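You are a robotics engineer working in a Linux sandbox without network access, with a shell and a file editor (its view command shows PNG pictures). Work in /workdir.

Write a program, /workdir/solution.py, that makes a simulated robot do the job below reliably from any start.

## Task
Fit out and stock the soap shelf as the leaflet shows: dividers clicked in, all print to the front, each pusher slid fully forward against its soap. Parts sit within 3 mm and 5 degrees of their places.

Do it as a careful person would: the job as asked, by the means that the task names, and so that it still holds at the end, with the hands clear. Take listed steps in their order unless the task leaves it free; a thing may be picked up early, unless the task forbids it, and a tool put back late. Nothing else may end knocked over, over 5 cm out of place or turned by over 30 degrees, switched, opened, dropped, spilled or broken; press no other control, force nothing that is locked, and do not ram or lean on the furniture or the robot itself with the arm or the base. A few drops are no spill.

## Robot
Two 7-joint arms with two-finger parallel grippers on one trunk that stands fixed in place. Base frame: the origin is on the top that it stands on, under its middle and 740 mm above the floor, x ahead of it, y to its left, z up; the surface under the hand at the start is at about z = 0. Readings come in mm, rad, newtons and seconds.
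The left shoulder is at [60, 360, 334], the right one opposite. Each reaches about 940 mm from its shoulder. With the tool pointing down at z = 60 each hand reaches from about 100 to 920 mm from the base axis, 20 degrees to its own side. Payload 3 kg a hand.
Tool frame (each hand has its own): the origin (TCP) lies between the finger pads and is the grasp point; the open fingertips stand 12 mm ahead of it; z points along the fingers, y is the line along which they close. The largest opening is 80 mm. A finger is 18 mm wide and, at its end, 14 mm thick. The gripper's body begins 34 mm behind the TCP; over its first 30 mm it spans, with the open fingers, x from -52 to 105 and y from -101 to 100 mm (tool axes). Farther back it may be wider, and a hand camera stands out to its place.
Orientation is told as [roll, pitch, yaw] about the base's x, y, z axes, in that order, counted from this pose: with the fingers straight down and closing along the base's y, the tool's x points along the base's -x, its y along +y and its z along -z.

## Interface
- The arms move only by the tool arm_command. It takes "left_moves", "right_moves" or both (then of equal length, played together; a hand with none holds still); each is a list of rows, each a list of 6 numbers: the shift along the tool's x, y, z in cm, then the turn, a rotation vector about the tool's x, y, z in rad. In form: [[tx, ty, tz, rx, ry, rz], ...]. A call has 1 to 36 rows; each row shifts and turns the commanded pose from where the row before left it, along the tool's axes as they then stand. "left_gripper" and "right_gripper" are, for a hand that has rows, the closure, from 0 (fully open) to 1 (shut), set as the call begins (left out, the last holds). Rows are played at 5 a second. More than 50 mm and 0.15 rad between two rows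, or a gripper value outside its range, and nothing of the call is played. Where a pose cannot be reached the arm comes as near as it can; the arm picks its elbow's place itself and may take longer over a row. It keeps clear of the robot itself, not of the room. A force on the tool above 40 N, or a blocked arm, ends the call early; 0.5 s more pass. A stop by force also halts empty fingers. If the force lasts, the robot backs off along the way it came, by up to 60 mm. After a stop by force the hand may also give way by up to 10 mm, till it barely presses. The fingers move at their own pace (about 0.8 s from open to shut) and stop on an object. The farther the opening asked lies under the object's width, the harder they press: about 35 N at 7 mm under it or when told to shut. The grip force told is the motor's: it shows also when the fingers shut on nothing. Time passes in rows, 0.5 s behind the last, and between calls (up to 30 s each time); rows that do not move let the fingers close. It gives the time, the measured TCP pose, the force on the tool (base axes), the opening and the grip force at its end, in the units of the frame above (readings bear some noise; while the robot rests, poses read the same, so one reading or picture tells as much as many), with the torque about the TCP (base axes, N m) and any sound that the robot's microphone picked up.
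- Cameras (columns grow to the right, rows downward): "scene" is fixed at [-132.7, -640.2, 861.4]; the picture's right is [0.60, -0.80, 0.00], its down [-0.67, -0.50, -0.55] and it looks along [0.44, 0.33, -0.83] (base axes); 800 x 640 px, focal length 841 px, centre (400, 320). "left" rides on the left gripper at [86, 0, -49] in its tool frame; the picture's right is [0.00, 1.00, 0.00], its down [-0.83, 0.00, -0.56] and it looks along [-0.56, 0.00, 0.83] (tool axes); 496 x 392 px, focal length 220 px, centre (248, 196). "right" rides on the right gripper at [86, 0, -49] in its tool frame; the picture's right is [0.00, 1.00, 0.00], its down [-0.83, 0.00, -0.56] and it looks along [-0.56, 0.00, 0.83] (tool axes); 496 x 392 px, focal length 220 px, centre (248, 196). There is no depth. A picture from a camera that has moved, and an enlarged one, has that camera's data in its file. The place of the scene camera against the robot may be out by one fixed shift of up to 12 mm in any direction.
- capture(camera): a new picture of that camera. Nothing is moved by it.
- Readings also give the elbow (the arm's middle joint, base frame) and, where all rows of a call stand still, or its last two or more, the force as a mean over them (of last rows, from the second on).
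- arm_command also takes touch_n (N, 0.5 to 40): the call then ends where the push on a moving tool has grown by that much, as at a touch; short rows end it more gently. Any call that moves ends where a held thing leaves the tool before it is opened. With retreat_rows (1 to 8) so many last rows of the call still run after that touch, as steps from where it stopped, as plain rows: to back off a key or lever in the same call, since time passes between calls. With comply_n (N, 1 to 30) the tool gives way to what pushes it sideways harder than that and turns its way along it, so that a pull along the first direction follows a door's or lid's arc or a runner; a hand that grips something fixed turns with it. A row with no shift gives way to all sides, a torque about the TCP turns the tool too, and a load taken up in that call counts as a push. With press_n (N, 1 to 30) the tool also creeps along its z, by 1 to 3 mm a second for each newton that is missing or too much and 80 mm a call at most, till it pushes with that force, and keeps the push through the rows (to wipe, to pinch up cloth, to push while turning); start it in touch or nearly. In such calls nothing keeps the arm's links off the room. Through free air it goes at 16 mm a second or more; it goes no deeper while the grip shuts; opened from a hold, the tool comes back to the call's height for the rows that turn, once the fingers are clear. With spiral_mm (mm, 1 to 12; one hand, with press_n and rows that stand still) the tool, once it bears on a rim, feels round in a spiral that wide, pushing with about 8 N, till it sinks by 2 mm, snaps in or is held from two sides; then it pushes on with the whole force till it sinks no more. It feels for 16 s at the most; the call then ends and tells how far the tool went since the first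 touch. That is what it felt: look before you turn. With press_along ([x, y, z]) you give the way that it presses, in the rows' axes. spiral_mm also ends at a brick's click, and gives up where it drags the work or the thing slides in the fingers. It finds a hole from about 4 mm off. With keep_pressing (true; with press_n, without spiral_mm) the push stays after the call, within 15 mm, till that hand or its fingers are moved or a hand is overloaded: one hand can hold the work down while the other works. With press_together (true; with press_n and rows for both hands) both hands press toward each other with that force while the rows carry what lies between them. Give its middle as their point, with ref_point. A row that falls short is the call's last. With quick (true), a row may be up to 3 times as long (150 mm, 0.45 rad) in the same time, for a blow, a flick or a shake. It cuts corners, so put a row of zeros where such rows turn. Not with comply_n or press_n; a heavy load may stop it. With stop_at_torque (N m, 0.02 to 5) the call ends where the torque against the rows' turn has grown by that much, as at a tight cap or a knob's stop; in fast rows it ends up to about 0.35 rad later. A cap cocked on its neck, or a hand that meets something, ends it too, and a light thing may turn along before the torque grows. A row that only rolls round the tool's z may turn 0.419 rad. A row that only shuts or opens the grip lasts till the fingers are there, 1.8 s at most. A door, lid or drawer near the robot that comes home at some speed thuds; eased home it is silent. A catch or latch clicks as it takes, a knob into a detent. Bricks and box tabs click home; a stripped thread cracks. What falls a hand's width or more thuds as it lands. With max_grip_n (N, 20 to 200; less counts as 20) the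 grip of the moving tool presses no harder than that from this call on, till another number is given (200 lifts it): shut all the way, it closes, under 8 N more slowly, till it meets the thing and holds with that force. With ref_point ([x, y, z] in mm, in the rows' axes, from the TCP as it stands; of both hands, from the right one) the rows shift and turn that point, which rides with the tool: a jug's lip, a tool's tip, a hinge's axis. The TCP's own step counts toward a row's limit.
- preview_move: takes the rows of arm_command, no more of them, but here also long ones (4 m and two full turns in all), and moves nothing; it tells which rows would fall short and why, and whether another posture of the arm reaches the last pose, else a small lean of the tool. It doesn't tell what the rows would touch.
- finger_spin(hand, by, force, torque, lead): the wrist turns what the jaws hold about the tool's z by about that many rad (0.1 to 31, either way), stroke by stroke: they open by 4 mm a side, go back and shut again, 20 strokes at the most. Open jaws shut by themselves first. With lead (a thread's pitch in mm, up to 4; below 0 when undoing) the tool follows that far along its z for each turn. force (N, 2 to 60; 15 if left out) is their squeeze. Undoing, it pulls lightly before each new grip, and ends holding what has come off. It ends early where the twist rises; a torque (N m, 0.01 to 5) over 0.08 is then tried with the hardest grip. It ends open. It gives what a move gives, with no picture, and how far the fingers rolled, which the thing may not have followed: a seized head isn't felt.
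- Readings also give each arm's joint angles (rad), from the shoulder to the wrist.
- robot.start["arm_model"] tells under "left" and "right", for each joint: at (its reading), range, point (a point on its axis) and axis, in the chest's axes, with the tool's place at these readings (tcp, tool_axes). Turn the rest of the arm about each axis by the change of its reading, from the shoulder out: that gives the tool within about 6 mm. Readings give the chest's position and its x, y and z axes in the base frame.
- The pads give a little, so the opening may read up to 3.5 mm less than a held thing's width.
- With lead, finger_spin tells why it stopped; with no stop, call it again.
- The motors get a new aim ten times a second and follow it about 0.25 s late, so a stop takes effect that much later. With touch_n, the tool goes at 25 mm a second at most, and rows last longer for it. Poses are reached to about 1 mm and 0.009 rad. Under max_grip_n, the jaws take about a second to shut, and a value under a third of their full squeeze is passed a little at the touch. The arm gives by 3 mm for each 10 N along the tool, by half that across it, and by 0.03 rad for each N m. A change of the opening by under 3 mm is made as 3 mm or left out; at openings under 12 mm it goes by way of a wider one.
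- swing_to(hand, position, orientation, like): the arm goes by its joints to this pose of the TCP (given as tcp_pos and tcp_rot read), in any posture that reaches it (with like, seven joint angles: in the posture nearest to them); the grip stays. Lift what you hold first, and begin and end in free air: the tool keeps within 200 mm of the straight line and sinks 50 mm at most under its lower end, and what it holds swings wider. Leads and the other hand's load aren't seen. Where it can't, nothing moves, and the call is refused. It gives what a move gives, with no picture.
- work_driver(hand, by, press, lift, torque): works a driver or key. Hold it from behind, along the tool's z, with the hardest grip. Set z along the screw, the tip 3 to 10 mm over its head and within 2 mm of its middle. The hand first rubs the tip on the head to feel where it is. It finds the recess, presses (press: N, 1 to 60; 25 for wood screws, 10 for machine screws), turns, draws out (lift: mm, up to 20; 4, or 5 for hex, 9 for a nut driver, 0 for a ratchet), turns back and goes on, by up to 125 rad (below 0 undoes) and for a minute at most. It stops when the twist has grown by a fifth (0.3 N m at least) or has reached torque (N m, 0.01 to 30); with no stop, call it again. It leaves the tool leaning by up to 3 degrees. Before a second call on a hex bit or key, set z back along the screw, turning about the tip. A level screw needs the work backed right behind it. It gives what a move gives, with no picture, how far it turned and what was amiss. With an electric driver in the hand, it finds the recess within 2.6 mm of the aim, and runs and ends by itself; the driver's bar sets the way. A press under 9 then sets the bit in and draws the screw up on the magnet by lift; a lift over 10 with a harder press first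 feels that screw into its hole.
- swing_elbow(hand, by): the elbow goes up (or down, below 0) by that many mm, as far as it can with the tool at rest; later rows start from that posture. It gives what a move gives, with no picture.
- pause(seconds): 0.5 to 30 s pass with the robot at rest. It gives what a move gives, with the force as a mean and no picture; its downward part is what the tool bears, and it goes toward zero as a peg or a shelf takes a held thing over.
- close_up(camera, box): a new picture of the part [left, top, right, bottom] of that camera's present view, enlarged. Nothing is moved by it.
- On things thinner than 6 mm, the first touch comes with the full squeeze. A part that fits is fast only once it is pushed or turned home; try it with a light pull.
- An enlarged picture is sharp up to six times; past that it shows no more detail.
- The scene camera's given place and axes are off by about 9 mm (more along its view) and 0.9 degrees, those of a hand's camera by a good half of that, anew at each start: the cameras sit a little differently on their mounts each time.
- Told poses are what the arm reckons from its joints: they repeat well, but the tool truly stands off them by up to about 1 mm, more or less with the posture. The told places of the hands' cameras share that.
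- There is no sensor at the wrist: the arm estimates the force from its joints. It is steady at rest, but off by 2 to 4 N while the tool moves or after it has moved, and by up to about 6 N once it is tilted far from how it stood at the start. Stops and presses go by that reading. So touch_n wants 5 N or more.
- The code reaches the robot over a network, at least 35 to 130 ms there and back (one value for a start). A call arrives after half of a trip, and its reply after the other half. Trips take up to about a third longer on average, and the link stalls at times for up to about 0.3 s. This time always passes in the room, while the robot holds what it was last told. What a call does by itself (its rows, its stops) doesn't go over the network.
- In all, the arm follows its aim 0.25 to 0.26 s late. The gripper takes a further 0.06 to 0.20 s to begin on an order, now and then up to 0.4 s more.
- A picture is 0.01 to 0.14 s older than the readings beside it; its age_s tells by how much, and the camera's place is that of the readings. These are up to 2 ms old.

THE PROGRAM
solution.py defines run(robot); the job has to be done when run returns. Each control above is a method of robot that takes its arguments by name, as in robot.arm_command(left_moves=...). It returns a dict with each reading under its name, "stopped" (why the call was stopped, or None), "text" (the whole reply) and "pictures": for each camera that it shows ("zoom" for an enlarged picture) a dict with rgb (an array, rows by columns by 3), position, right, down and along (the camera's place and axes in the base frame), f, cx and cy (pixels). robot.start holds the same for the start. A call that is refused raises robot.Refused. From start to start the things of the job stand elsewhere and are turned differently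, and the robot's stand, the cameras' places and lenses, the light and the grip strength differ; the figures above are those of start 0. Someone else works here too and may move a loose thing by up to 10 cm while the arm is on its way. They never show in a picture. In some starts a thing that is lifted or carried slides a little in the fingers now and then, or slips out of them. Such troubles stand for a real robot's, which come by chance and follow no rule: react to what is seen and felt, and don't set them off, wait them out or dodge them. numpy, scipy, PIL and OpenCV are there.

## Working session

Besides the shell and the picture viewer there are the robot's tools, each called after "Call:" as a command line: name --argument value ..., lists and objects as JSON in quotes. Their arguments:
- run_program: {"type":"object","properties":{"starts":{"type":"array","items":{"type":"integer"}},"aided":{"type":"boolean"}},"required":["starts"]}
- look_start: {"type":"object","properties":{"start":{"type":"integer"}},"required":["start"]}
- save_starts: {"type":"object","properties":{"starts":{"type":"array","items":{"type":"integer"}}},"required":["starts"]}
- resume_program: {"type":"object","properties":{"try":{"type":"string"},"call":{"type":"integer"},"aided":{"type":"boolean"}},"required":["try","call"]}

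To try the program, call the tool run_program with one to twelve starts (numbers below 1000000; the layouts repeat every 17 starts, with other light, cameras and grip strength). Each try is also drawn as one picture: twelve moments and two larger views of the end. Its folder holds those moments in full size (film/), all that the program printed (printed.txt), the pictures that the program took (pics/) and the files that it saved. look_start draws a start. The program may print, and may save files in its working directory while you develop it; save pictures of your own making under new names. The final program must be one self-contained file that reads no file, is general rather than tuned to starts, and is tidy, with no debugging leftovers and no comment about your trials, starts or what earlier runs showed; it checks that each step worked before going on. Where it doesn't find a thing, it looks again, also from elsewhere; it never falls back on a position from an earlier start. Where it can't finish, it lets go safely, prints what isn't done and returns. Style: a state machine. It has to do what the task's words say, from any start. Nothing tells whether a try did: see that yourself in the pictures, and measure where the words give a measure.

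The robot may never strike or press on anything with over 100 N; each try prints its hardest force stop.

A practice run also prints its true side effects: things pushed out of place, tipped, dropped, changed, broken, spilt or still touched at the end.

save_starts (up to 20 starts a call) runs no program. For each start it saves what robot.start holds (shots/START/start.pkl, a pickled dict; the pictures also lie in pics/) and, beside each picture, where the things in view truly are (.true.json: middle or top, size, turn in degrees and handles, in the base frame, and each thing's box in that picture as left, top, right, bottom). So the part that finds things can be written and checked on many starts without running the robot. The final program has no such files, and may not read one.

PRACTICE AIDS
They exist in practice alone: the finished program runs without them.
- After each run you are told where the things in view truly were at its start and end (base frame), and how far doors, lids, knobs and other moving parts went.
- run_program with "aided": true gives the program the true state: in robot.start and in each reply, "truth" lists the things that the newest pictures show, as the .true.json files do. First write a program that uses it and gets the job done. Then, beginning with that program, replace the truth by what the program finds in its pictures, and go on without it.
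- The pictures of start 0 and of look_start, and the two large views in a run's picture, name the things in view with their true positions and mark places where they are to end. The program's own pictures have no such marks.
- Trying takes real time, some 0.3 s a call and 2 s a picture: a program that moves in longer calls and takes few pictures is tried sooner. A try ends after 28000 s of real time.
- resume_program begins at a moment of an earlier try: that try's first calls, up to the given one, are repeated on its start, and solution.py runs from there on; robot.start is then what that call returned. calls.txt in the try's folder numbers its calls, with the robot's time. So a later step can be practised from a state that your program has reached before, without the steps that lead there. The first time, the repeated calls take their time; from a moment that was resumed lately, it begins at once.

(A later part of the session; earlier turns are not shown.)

Call:
run_program --starts '[0,2,3,5,12,16,17,22]'

```text
start 0: the program crashed; ended at 867 s after 600 calls; force stops 0; side effects: ps ticket blue is still touched; picture: runs/021_start0/film.png
truly, at the start (base frame, mm): front stop middle [377.0, -555.0, 27.0], turned -102.0 degrees; rose soap ticket middle [299.0, -538.0, 21.0], turned -102.0 degrees; rose soap box middle [516.0, -218.0, 44.0], turned -89.0 degrees; front stop middle [416.0, -564.0, 27.0], turned -102.0 degrees; lemon soap ticket middle [338.0, -547.0, 21.0], turned -102.0 degrees; lemon soap box middle [490.0, 290.0, 44.0], turned -176.0 degrees; lemon soap box middle [328.0, 23.0, 44.0], turned 43.0 degrees; front stop middle [456.0, -573.0, 27.0], turned -102.0 degrees; ocean soap ticket middle [260.0, -530.0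, 21.0], turned -102.0 degrees; ocean soap box middle [315.0, 109.0, 44.0], turned -62.0 degrees; ocean soap box middle [560.0, 169.0, 44.0], turned 121.0 degrees; offer sign middle [425.0, 129.0, 82.0], turned -86.0 degrees; divider middle [371.0, -327.0, 30.0], turned -89.0 degrees; divider middle [371.0, -363.0, 30.0], turned -89.0 degrees; divider middle [372.0, -399.0, 30.0], turned -89.0 degrees; divider middle [372.0, -435.0, 30.0], turned -89.0 degrees
truly, at the end (base frame, mm): front stop middle [272.0, -85.0, 35.0], turned -90.0 degrees; rose soap ticket middle [232.0, -85.0, 28.0], turned -90.0 degrees; rose soap box middle [325.0, -86.0, 60.0], turned -90.0 degrees; rose soap box middle [293.0, -84.0, 60.0], turned -90.0 degrees; front stop middle [272.0, -150.0, 35.0], turned -90.0 degrees; lemon soap ticket middle [339.0, -547.0, 21.0], turned -102.0 degrees; lemon soap box middle [293.0, -152.0, 60.0], turned -90.0 degrees; lemon soap box middle [325.0, -149.0, 60.0], turned -90.0 degrees; front stop middle [273.0, -217.0, 35.0], turned -90.0 degrees; ocean soap ticket middle [227.0, -167.0, 144.0], turned -85.0 degrees; ocean soap box middle [326.0, -218.0, 60.0], turned -90.0 degrees; ocean soap box middle [294.0, -217.0, 60.0], turned -90.0 degrees; offer sign middle [425.0, 129.0, 82.0], turned -86.0 degrees; divider middle [350.0, -249.0, 38.0], turned -90.0 degrees; divider middle [350.0, -183.0, 38.0], turned -90.0 degrees; divider middle [349.0, -117.0, 38.0], turned -90.0 degrees
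truly, parts that move: right pusher slides from 0 (shut) to 118 (open) mm: 0 at the start, 0 to 0 on the way, 0 at the end; middle pusher slides from 0 (shut) to 118 (open) mm: 0 at the start, 0 to 0 on the way, 0 at the end; left pusher slides from 0 (shut) to 118 (open) mm: 0 at the start, 0 to 0 on the way, 0 at the end
Traceback (most recent call last):
  File "solution.py", line 1684, in run
    Job(robot).run()
    ~~~~~~~~~~~~~~^^
  File "solution.py", line 1257, in run
    state = state()
  File "solution.py", line 1480, in carry
    raise Trouble(f'there is no way to the place of the {place.name}')
<run_path>.Trouble: there is no way to the place of the ocean ticket

start 2: the program crashed; ended at 298 s after 211 calls; force stops 0; side effects: none; picture: runs/021_start2/film.png
truly, at the start (base frame, mm): front stop middle [344.0, -533.0, 27.0], turned -83.0 degrees; rose soap ticket middle [265.0, -542.0, 21.0], turned -83.0 degrees; rose soap box middle [92.0, 58.0, 44.0], turned 6.0 degrees; front stop middle [384.0, -528.0, 27.0], turned -83.0 degrees; lemon soap ticket middle [304.0, -538.0, 21.0], turned -83.0 degrees; lemon soap box middle [551.0, 92.0, 44.0], turned -23.0 degrees; lemon soap box middle [159.0, 181.0, 44.0], turned -73.0 degrees; front stop middle [423.0, -523.0, 27.0], turned -83.0 degrees; ocean soap ticket middle [225.0, -547.0, 21.0], turned -83.0 degrees; ocean soap box middle [102.0, -69.0, 44.0], turned 146.0 degrees; offer sign middle [435.0, 105.0, 82.0], turned -101.0 degrees; divider middle [310.0, -310.0, 30.0], turned -94.0 degrees; divider middle [308.0, -345.0, 30.0], turned -94.0 degrees; divider middle [305.0, -381.0, 30.0], turned -94.0 degrees; divider middle [302.0, -417.0, 30.0], turned -94.0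 degrees; ticket holder middle [324.0, -535.0, 8.0], turned -83.0 degrees
truly, at the end (base frame, mm): front stop middle [344.0, -533.0, 27.0], turned -83.0 degrees; rose soap ticket middle [265.0, -542.0, 21.0], turned -83.0 degrees; rose soap box middle [92.0, 58.0, 44.0], turned 6.0 degrees; front stop middle [384.0, -528.0, 27.0], turned -83.0 degrees; lemon soap ticket middle [304.0, -538.0, 21.0], turned -83.0 degrees; lemon soap box middle [551.0, 92.0, 44.0], turned -23.0 degrees; lemon soap box middle [159.0, 181.0, 44.0], turned -73.0 degrees; front stop middle [423.0, -523.0, 27.0], turned -83.0 degrees; ocean soap ticket middle [225.0, -547.0, 21.0], turned -83.0 degrees; ocean soap box middle [405.0, 345.0, 44.0], turned -48.0 degrees; ocean soap box middle [102.0, -69.0, 44.0], turned 146.0 degrees; divider middle [350.0, -248.0, 39.0], turned -90.0 degrees; divider middle [350.0, -182.0, 38.0], turned -90.0 degrees; divider middle [349.0, -50.0, 38.0], turned -90.0 degrees; divider middle [350.0, -116.0, 38.0], turned -90.0 degrees; right pusher middle [407.0, -215.0, 44.0], slid to 0.0 (shut 0.0, open 118.0)
truly, parts that move: right pusher slides from 0 (shut) to 118 (open) mm: 0 at the start, 0 to 0 on the way, 0 at the end; left pusher slides from 0 (shut) to 118 (open) mm: 0 at the start, 0 to 0 on the way, 0 at the end; middle pusher slides from 0 (shut) to 118 (open) mm: 0 at the start, 0 to 0 on the way, 0 at the end
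Traceback (most recent call last):
  File "solution.py", line 1684, in run
    Job(robot).run()
    ~~~~~~~~~~~~~~^^
  File "solution.py", line 1257, in run
    state = state()
  File "solution.py", line 1506, in insert
    self.check_load(arm, views[1])
    ~~~~~~~~~~~~~~~^^^^^^^^^^^^^^^
  File "solution.py", line 1470, in check_load
    raise Trouble(f'the {part.name} has left the fingers')
<run_path>.Trouble: the divider has left the fingers

start 3: the program crashed; ended at 136 s after 97 calls; force stops 0; side effects: none; picture: runs/021_start3/film.png
truly, at the start (base frame, mm): front stop middle [368.0, -548.0, 27.0], turned -83.0 degrees; rose soap ticket middle [289.0, -558.0, 21.0], turned -83.0 degrees; rose soap box middle [342.0, 213.0, 44.0], turned -92.0 degrees; rose soap box middle [320.0, 77.0, 44.0], turned 116.0 degrees; front stop middle [408.0, -543.0, 27.0], turned -83.0 degrees; lemon soap ticket middle [329.0, -553.0, 21.0], turned -83.0 degrees; lemon soap box middle [178.0, -178.0, 44.0], turned 85.0 degrees; lemon soap box middle [130.0, 41.0, 44.0], turned 48.0 degrees; front stop middle [448.0, -538.0, 27.0], turned -83.0 degrees; ocean soap ticket middle [249.0, -563.0, 21.0], turned -83.0 degrees; ocean soap box middle [201.0, 184.0, 44.0], turned 56.0 degrees; ocean soap box middle [350.0, 311.0, 44.0], turned 87.0 degrees; offer sign middle [468.0, 151.0, 82.0], turned -97.0 degrees; divider middle [350.0, -327.0, 30.0], turned -95.0 degrees; divider middle [347.0, -362.0, 30.0], turned -95.0 degrees; divider middle [344.0, -398.0, 30.0], turned -95.0 degrees
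truly, at the end (base frame, mm): front stop middle [368.0, -548.0, 27.0], turned -83.0 degrees; rose soap ticket middle [289.0, -558.0, 21.0], turned -83.0 degrees; rose soap box middle [342.0, 213.0, 44.0], turned -92.0 degrees; rose soap box middle [320.0, 77.0, 44.0], turned 116.0 degrees; front stop middle [408.0, -543.0, 27.0], turned -83.0 degrees; lemon soap ticket middle [329.0, -553.0, 21.0], turned -83.0 degrees; lemon soap box middle [178.0, -178.0, 44.0], turned 85.0 degrees; lemon soap box middle [130.0, 41.0, 44.0], turned 48.0 degrees; front stop middle [448.0, -538.0, 27.0], turned -83.0 degrees; ocean soap ticket middle [249.0, -563.0, 21.0], turned -83.0 degrees; ocean soap box middle [201.0, 184.0, 44.0], turned 56.0 degrees; ocean soap box middle [350.0, 311.0, 44.0], turned 87.0 degrees; offer sign middle [468.0, 151.0, 82.0], turned -97.0 degrees; divider middle [350.0, -327.0, 30.0], turned -95.0 degrees; divider middle [347.0, -362.0, 30.0], turned -95.0 degrees; divider middle [344.0, -398.0, 30.0], turned -95.0 degrees
Traceback (most recent call last):
  File "solution.py", line 1684, in run
    Job(robot).run()
    ~~~~~~~~~~~~~~^^
  File "solution.py", line 1257, in run
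    state = state()
  File "solution.py", line 1458, in grasp
    self.check_load(arm, arm.look(apply(part.pose, part.shape.corners * 1.2 - (0, 0, 8))), True)
    ~~~~~~~~~~~~~~~^^^^^^^^^^^^^^^^^^^^^^^^^^^^^^^^^^^^^^^^^^^^^^^^^^^^^^^^^^^^^^^^^^^^^^^^^^^^^
  File "solution.py", line 1470, in check_load
    raise Trouble(f'the {part.name} has left the fingers')
<run_path>.Trouble: the divider has left the fingers

start 5: the program crashed; ended at 112 s after 87 calls; force stops 0; side effects: none; picture: runs/021_start5/film.png
truly, at the start (base frame, mm): front stop middle [333.0, -230.0, 27.0], turned -91.0 degrees; rose soap ticket middle [253.0, -229.0, 21.0], turned -91.0 degrees; rose soap box middle [454.0, 627.0, 44.0], turned 131.0 degrees; rose soap box middle [243.0, 320.0, 44.0], turned 17.0 degrees; front stop middle [373.0, -230.0, 27.0], turned -91.0 degrees; lemon soap ticket middle [293.0, -230.0, 21.0], turned -91.0 degrees; lemon soap box middle [404.0, 426.0, 44.0], turned 150.0 degrees; lemon soap box middle [294.0, 432.0, 44.0], turned -122.0 degrees; front stop middle [413.0, -231.0, 27.0], turned -91.0 degrees; ocean soap ticket middle [213.0, -229.0, 21.0], turned -91.0 degrees; ocean soap box middle [216.0, 405.0, 44.0], turned -9.0 degrees; ocean soap box middle [319.0, 545.0, 44.0], turned 104.0 degrees; offer sign middle [551.0, 408.0, 82.0], turned -83.0 degrees; divider middle [351.0, -19.0, 30.0], turned -83.0 degrees; divider middle [355.0, -55.0, 30.0], turned -83.0 degrees; divider middle [359.0, -91.0, 30.0], turned -83.0 degrees
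truly, at the end (base frame, mm): front stop middle [333.0, -230.0, 27.0], turned -91.0 degrees; rose soap ticket middle [253.0, -229.0, 21.0], turned -91.0 degrees; rose soap box middle [454.0, 627.0, 44.0], turned 131.0 degrees; rose soap box middle [243.0, 320.0, 44.0], turned 17.0 degrees; front stop middle [373.0, -230.0, 27.0], turned -91.0 degrees; lemon soap ticket middle [293.0, -230.0, 21.0], turned -91.0 degrees; lemon soap box middle [404.0, 426.0, 44.0], turned 150.0 degrees; lemon soap box middle [294.0, 432.0, 44.0], turned -122.0 degrees; front stop middle [413.0, -231.0, 27.0], turned -91.0 degrees; ocean soap ticket middle [213.0, -229.0, 21.0], turned -91.0 degrees; ocean soap box middle [216.0, 405.0, 44.0], turned -9.0 degrees; ocean soap box middle [319.0, 545.0, 44.0], turned 104.0 degrees; offer sign middle [551.0, 408.0, 82.0], turned -83.0 degrees; divider middle [351.0, -19.0, 30.0], turned -83.0 degrees; divider middle [355.0, -55.0, 30.0], turned -83.0 degrees; divider middle [359.0, -91.0, 30.0], turned -83.0 degrees
Traceback (most recent call last):
  File "solution.py", line 1684, in run
    Job(robot).run()
    ~~~~~~~~~~~~~~^^
  File "solution.py", line 1257, in run
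    state = state()
  File "solution.py", line 1339, in take_stock
    raise Trouble(f'the {thing.name} is not to be seen')
<run_path>.Trouble: the stand is not to be seen

start 12: the program crashed; ended at 643 s after 460 calls; force stops 0; side effects: none; picture: runs/021_start12/film.png
truly, at the start (base frame, mm): front stop middle [320.0, -568.0, 27.0], turned -103.0 degrees; rose soap ticket middle [242.0, -550.0, 21.0], turned -103.0 degrees; rose soap box middle [567.0, 177.0, 44.0], turned 30.0 degrees; rose soap box middle [279.0, 89.0, 44.0], turned 62.0 degrees; front stop middle [359.0, -577.0, 27.0], turned -103.0 degrees; lemon soap ticket middle [281.0, -559.0, 21.0], turned -103.0 degrees; lemon soap box middle [113.0, 177.0, 44.0], turned -11.0 degrees; lemon soap box middle [482.0, 75.0, 44.0], turned 3.0 degrees; front stop middle [398.0, -586.0, 27.0], turned -103.0 degrees; ocean soap ticket middle [203.0, -541.0, 21.0], turned -103.0 degrees; ocean soap box middle [291.0, 342.0, 44.0], turned -10.0 degrees; ocean soap box middle [197.0, 7.0, 44.0], turned -18.0 degrees; offer sign middle [429.0, 172.0, 82.0], turned -91.0 degrees; divider middle [292.0, -318.0, 30.0], turned -102.0 degrees; divider middle [284.0, -353.0, 30.0], turned -102.0 degrees; divider middle [276.0, -388.0, 30.0], turned -102.0 degrees
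truly, at the end (base frame, mm): front stop middle [274.0, -84.0, 35.0], turned -90.0 degrees; rose soap ticket middle [242.0, -550.0, 21.0], turned -103.0 degrees; rose soap box middle [354.0, -86.0, 60.0], turned -90.0 degrees; rose soap box middle [298.0, -86.0, 60.0], turned -90.0 degrees; front stop middle [272.0, -150.0, 35.0], turned -90.0 degrees; lemon soap ticket middle [281.0, -559.0, 21.0], turned -103.0 degrees; lemon soap box middle [113.0, 177.0, 44.0], turned -11.0 degrees; lemon soap box middle [298.0, -152.0, 60.0], turned -90.0 degrees; ocean soap box middle [298.0, -216.0, 60.0], turned -90.0 degrees; ocean soap box middle [354.0, -217.0, 60.0], turned -90.0 degrees; offer sign middle [429.0, 172.0, 82.0], turned -91.0 degrees; divider middle [350.0, -183.0, 38.0], turned -90.0 degrees; divider middle [350.0, -117.0, 38.0], turned -90.0 degrees; divider middle [350.0, -51.0, 38.0], turned -90.0 degrees; divider middle [350.0, -249.0, 38.0], turned -90.0 degrees; sign holder middle [428.0, 172.0, 16.0], turned -91.0 degrees
truly, parts that move: right pusher slides from 0 (shut) to 118 (open) mm: 0 at the start, 0 to 0 on the way, 0 at the end; middle pusher slides from 0 (shut) to 118 (open) mm: 0 at the start, 0 to 0 on the way, 0 at the end; left pusher slides from 0 (shut) to 118 (open) mm: 0 at the start, 0 to 0 on the way, 0 at the end
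Traceback (most recent call last):
  File "solution.py", line 1684, in run
    Job(robot).run()
    ~~~~~~~~~~~~~~^^
  File "solution.py", line 1257, in run
    state = state()
  File "solution.py", line 1451, in grasp
    raise Trouble(f'the fingers did not close on the {part.name}')
<run_path>.Trouble: the fingers did not close on the lemon soap

start 16: the program crashed; ended at 771 s after 534 calls; force stops 0; side effects: none; picture: runs/021_start16/film.png
truly, at the start (base frame, mm): front stop middle [338.0, -241.0, 27.0], turned -96.0 degrees; rose soap ticket middle [259.0, -233.0, 21.0], turned -96.0 degrees; rose soap box middle [307.0, 528.0, 44.0], turned -30.0 degrees; rose soap box middle [122.0, 154.0, 44.0], turned 170.0 degrees; front stop middle [378.0, -245.0, 27.0], turned -96.0 degrees; lemon soap ticket middle [298.0, -237.0, 21.0], turned -96.0 degrees; lemon soap box middle [271.0, 427.0, 44.0], turned 128.0 degrees; lemon soap box middle [232.0, 316.0, 44.0], turned 32.0 degrees; front stop middle [418.0, -249.0, 27.0], turned -96.0 degrees; ocean soap ticket middle [219.0, -229.0, 21.0], turned -96.0 degrees; ocean soap box middle [404.0, 317.0, 44.0], turned -131.0 degrees; ocean soap box middle [530.0, 450.0, 44.0], turned -24.0 degrees; offer sign middle [449.0, 474.0, 82.0], turned -92.0 degrees; divider middle [318.0, -38.0, 30.0], turned -90.0 degrees; divider middle [318.0, -74.0, 30.0], turned -90.0 degrees; divider middle [318.0, -110.0, 30.0], turned -90.0 degrees
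truly, at the end (base frame, mm): front stop middle [273.0, 216.0, 35.0], turned -90.0 degrees; rose soap box middle [294.0, 218.0, 60.0], turned -90.0 degrees; rose soap box middle [326.0, 216.0, 60.0], turned -90.0 degrees; lemon soap ticket middle [300.0, -237.0, 21.0], turned -96.0 degrees; lemon soap box middle [326.0, 152.0, 60.0], turned -90.0 degrees; ocean soap ticket middle [130.0, -166.0, 18.0], turned -117.0 degrees; ocean soap box middle [326.0, 83.0, 60.0], turned -90.0 degrees; offer sign middle [449.0, 474.0, 82.0], turned -92.0 degrees; divider middle [350.0, 51.0, 38.0], turned -90.0 degrees; divider middle [350.0, 117.0, 38.0], turned -90.0 degrees; divider middle [350.0, 183.0, 38.0], turned -90.0 degrees; divider middle [350.0, 249.0, 38.0], turned -90.0 degrees; divider holder middle [318.0, -93.0, 6.0], turned -90.0 degrees; right pusher middle [349.0, 84.0, 44.0], slid to 58.0 (shut 0.0, open 118.0); ticket holder middle [320.0, -239.0, 8.0], turned -96.0 degrees; middle pusher middle [349.0, 150.0, 44.0], slid to 58.0 (shut 0.0, open 118.0)
truly, parts that move: right pusher slides from 0 (shut) to 118 (open) mm: 58 at the start, 58 to 58 on the way, 58 at the end; middle pusher slides from 0 (shut) to 118 (open) mm: 58 at the start, 58 to 58 on the way, 58 at the end
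Traceback (most recent call last):
  File "solution.py", line 1684, in run
    Job(robot).run()
    ~~~~~~~~~~~~~~^^
  File "solution.py", line 1257, in run
    state = state()
  File "solution.py", line 1479, in carry
    if not self.go(arm, rise(give, self.plan.lifts[1])):
           ~~~~~~~^^^^^^^^^^^^^^^^^^^^^^^^^^^^^^^^^^^^^
  File "solution.py", line 1269, in go
    return any(arm.travel(things, postures[k], path[-1]) for k in np.argsort(costs)[:12:4])
  File "solution.py", line 1269, in <genexpr>
    return any(arm.travel(things, postures[k], path[-1]) for k in np.argsort(costs)[:12:4])
               ~~~~~~~~~~^^^^^^^^^^^^^^^^^^^^^^^^^^^^^^^
  File "solution.py", line 973, in travel
    self.swing(q, pose if q is hops[-1] else self.chain.tool_pose(q))
    ~~~~~~~~~~^^^^^^^^^^^^^^^^^^^^^^^^^^^^^^^^^^^^^^^^^^^^^^^^^^^^^^^
  File "solution.py", line 954, in swing
    raise Trouble(f'the {self.side} arm was stopped on its way')
<run_path>.Trouble: the left arm was stopped on its way

start 17: the program crashed; ended at 504 s after 351 calls; force stops 0; side effects: none; picture: runs/021_start17/film.png
truly, at the start (base frame, mm): front stop middle [377.0, -555.0, 27.0], turned -102.0 degrees; rose soap ticket middle [299.0, -538.0, 21.0], turned -102.0 degrees; rose soap box middle [516.0, -218.0, 44.0], turned -89.0 degrees; front stop middle [416.0, -564.0, 27.0], turned -102.0 degrees; lemon soap ticket middle [338.0, -547.0, 21.0], turned -102.0 degrees; lemon soap box middle [490.0, 290.0, 44.0], turned -176.0 degrees; lemon soap box middle [328.0, 23.0, 44.0], turned 43.0 degrees; front stop middle [456.0, -573.0, 27.0], turned -102.0 degrees; ocean soap ticket middle [260.0, -530.0, 21.0], turned -102.0 degrees; ocean soap box middle [315.0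, 109.0, 44.0], turned -62.0 degrees; ocean soap box middle [560.0, 169.0, 44.0], turned 121.0 degrees; offer sign middle [425.0, 129.0, 82.0], turned -86.0 degrees; divider middle [371.0, -327.0, 30.0], turned -89.0 degrees; divider middle [371.0, -363.0, 30.0], turned -89.0 degrees; divider middle [372.0, -399.0, 30.0], turned -89.0 degrees; divider middle [372.0, -435.0, 30.0], turned -89.0 degrees
truly, at the end (base frame, mm): front stop middle [273.0, -84.0, 35.0], turned -90.0 degrees; rose soap ticket middle [299.0, -538.0, 21.0], turned -102.0 degrees; rose soap box middle [108.0, 199.0, 44.0], turned -106.0 degrees; rose soap box middle [516.0, -219.0, 44.0], turned -89.0 degrees; front stop middle [274.0, -150.0, 35.0], turned -90.0 degrees; lemon soap ticket middle [338.0, -547.0, 21.0], turned -102.0 degrees; lemon soap box middle [297.0, -150.0, 60.0], turned -90.0 degrees; front stop middle [272.0, -216.0, 35.0], turned -90.0 degrees; ocean soap ticket middle [260.0, -530.0, 21.0], turned -102.0 degrees; ocean soap box middle [315.0, 109.0, 44.0], turned -62.0 degrees; ocean soap box middle [298.0, -217.0, 60.0], turned -90.0 degrees; offer sign middle [425.0, 129.0, 82.0], turned -86.0 degrees; divider middle [350.0, -249.0, 38.0], turned -90.0 degrees; divider middle [350.0, -183.0, 38.0], turned -90.0 degrees; divider middle [350.0, -117.0, 38.0], turned -90.0 degrees; divider middle [349.0, -51.0, 38.0], turned -90.0 degrees
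Traceback (most recent call last):
  File "solution.py", line 1684, in run
    Job(robot).run()
    ~~~~~~~~~~~~~~^^
  File "solution.py", line 1257, in run
    state = state()
  File "solution.py", line 1458, in grasp
    self.check_load(arm, arm.look(apply(part.pose, part.shape.corners * 1.2 - (0, 0, 8))), True)
    ~~~~~~~~~~~~~~~^^^^^^^^^^^^^^^^^^^^^^^^^^^^^^^^^^^^^^^^^^^^^^^^^^^^^^^^^^^^^^^^^^^^^^^^^^^^^
  File "solution.py", line 1470, in check_load
    raise Trouble(f'the {part.name} has left the fingers')
<run_path>.Trouble: the rose soap has left the fingers

start 22: the program crashed; ended at 104 s after 80 calls; force stops 0; side effects: none; picture: runs/021_start22/film.png
truly, at the start (base frame, mm): front stop middle [333.0, -230.0, 27.0], turned -91.0 degrees; rose soap ticket middle [253.0, -229.0, 21.0], turned -91.0 degrees; rose soap box middle [454.0, 627.0, 44.0], turned 131.0 degrees; rose soap box middle [243.0, 320.0, 44.0], turned 17.0 degrees; front stop middle [373.0, -231.0, 27.0], turned -91.0 degrees; lemon soap ticket middle [293.0, -230.0, 21.0], turned -91.0 degrees; lemon soap box middle [404.0, 426.0, 44.0], turned 150.0 degrees; lemon soap box middle [295.0, 432.0, 44.0], turned -122.0 degrees; front stop middle [413.0, -231.0, 27.0], turned -91.0 degrees; ocean soap box middle [216.0, 405.0, 44.0], turned -9.0 degrees; ocean soap box middle [319.0, 545.0, 44.0], turned 104.0 degrees; offer sign middle [551.0, 408.0, 82.0], turned -83.0 degrees; divider middle [351.0, -19.0, 30.0], turned -83.0 degrees; divider middle [355.0, -55.0, 30.0], turned -83.0 degrees; divider middle [359.0, -91.0, 30.0], turned -83.0 degrees; divider middle [363.0, -127.0, 30.0], turned -83.0 degrees
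truly, at the end (base frame, mm): front stop middle [333.0, -230.0, 27.0], turned -91.0 degrees; rose soap ticket middle [253.0, -229.0, 21.0], turned -91.0 degrees; rose soap box middle [454.0, 627.0, 44.0], turned 131.0 degrees; rose soap box middle [243.0, 320.0, 44.0], turned 17.0 degrees; front stop middle [373.0, -231.0, 27.0], turned -91.0 degrees; lemon soap ticket middle [293.0, -230.0, 21.0], turned -91.0 degrees; lemon soap box middle [404.0, 426.0, 44.0], turned 150.0 degrees; lemon soap box middle [295.0, 432.0, 44.0], turned -122.0 degrees; front stop middle [413.0, -231.0, 27.0], turned -91.0 degrees; ocean soap ticket middle [213.0, -229.0, 21.0], turned -91.0 degrees; ocean soap box middle [216.0, 405.0, 44.0], turned -9.0 degrees; ocean soap box middle [319.0, 545.0, 44.0], turned 104.0 degrees; offer sign middle [551.0, 408.0, 82.0], turned -83.0 degrees; divider middle [351.0, -19.0, 30.0], turned -83.0 degrees; divider middle [355.0, -55.0, 30.0], turned -83.0 degrees; divider middle [359.0, -91.0, 30.0], turned -83.0 degrees
Traceback (most recent call last):
  File "solution.py", line 1684, in run
    Job(robot).run()
    ~~~~~~~~~~~~~~^^
  File "solution.py", line 1257, in run
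    state = state()
  File "solution.py", line 1339, in take_stock
    raise Trouble(f'the {thing.name} is not to be seen')
<run_path>.Trouble: the stand is not to be seen
```

```bash
cd /workdir; ls; wc -l src/*.py dev/*
```

```text
build.py
c1.py
c2.py
c3.py
c4.py
dev
e1.py
e2.py
e3.py
k1.py
k2.py
kin.py
lib0.py
m1.py
m2.py
met.py
mont.py
pics
runs
shots
solution.py
src
start0
v
    16 src/00_head.py
   113 src/10_geometry.py
   119 src/20_chain.py
   166 src/30_shapes.py
   351 src/40_vision.py
   240 src/50_arms.py
   133 src/60_scene.py
   455 src/70_job.py
     5 src/90_run.py
     3 dev/brief.sh
    21 dev/fake.py
    86 dev/hooks.py
    19 dev/meas.py
    18 dev/mont.py
    29 dev/off.py
     7 dev/show.py
     7 dev/snap.py
     8 dev/t1.py
    20 dev/t10.py
    12 dev/t11.py
    19 dev/t12.py
     6 dev/t13.py
     9 dev/t14.py
    51 dev/t2.py
    20 dev/t3.py
    35 dev/t4.py
     7 dev/t5.py
    13 dev/t6.py
     4 dev/t7.py
    34 dev/t8.py
    40 dev/t9.py
    25 dev/x1.py
    29 dev/x2.py
    40 dev/x3.py
  2160 total
```

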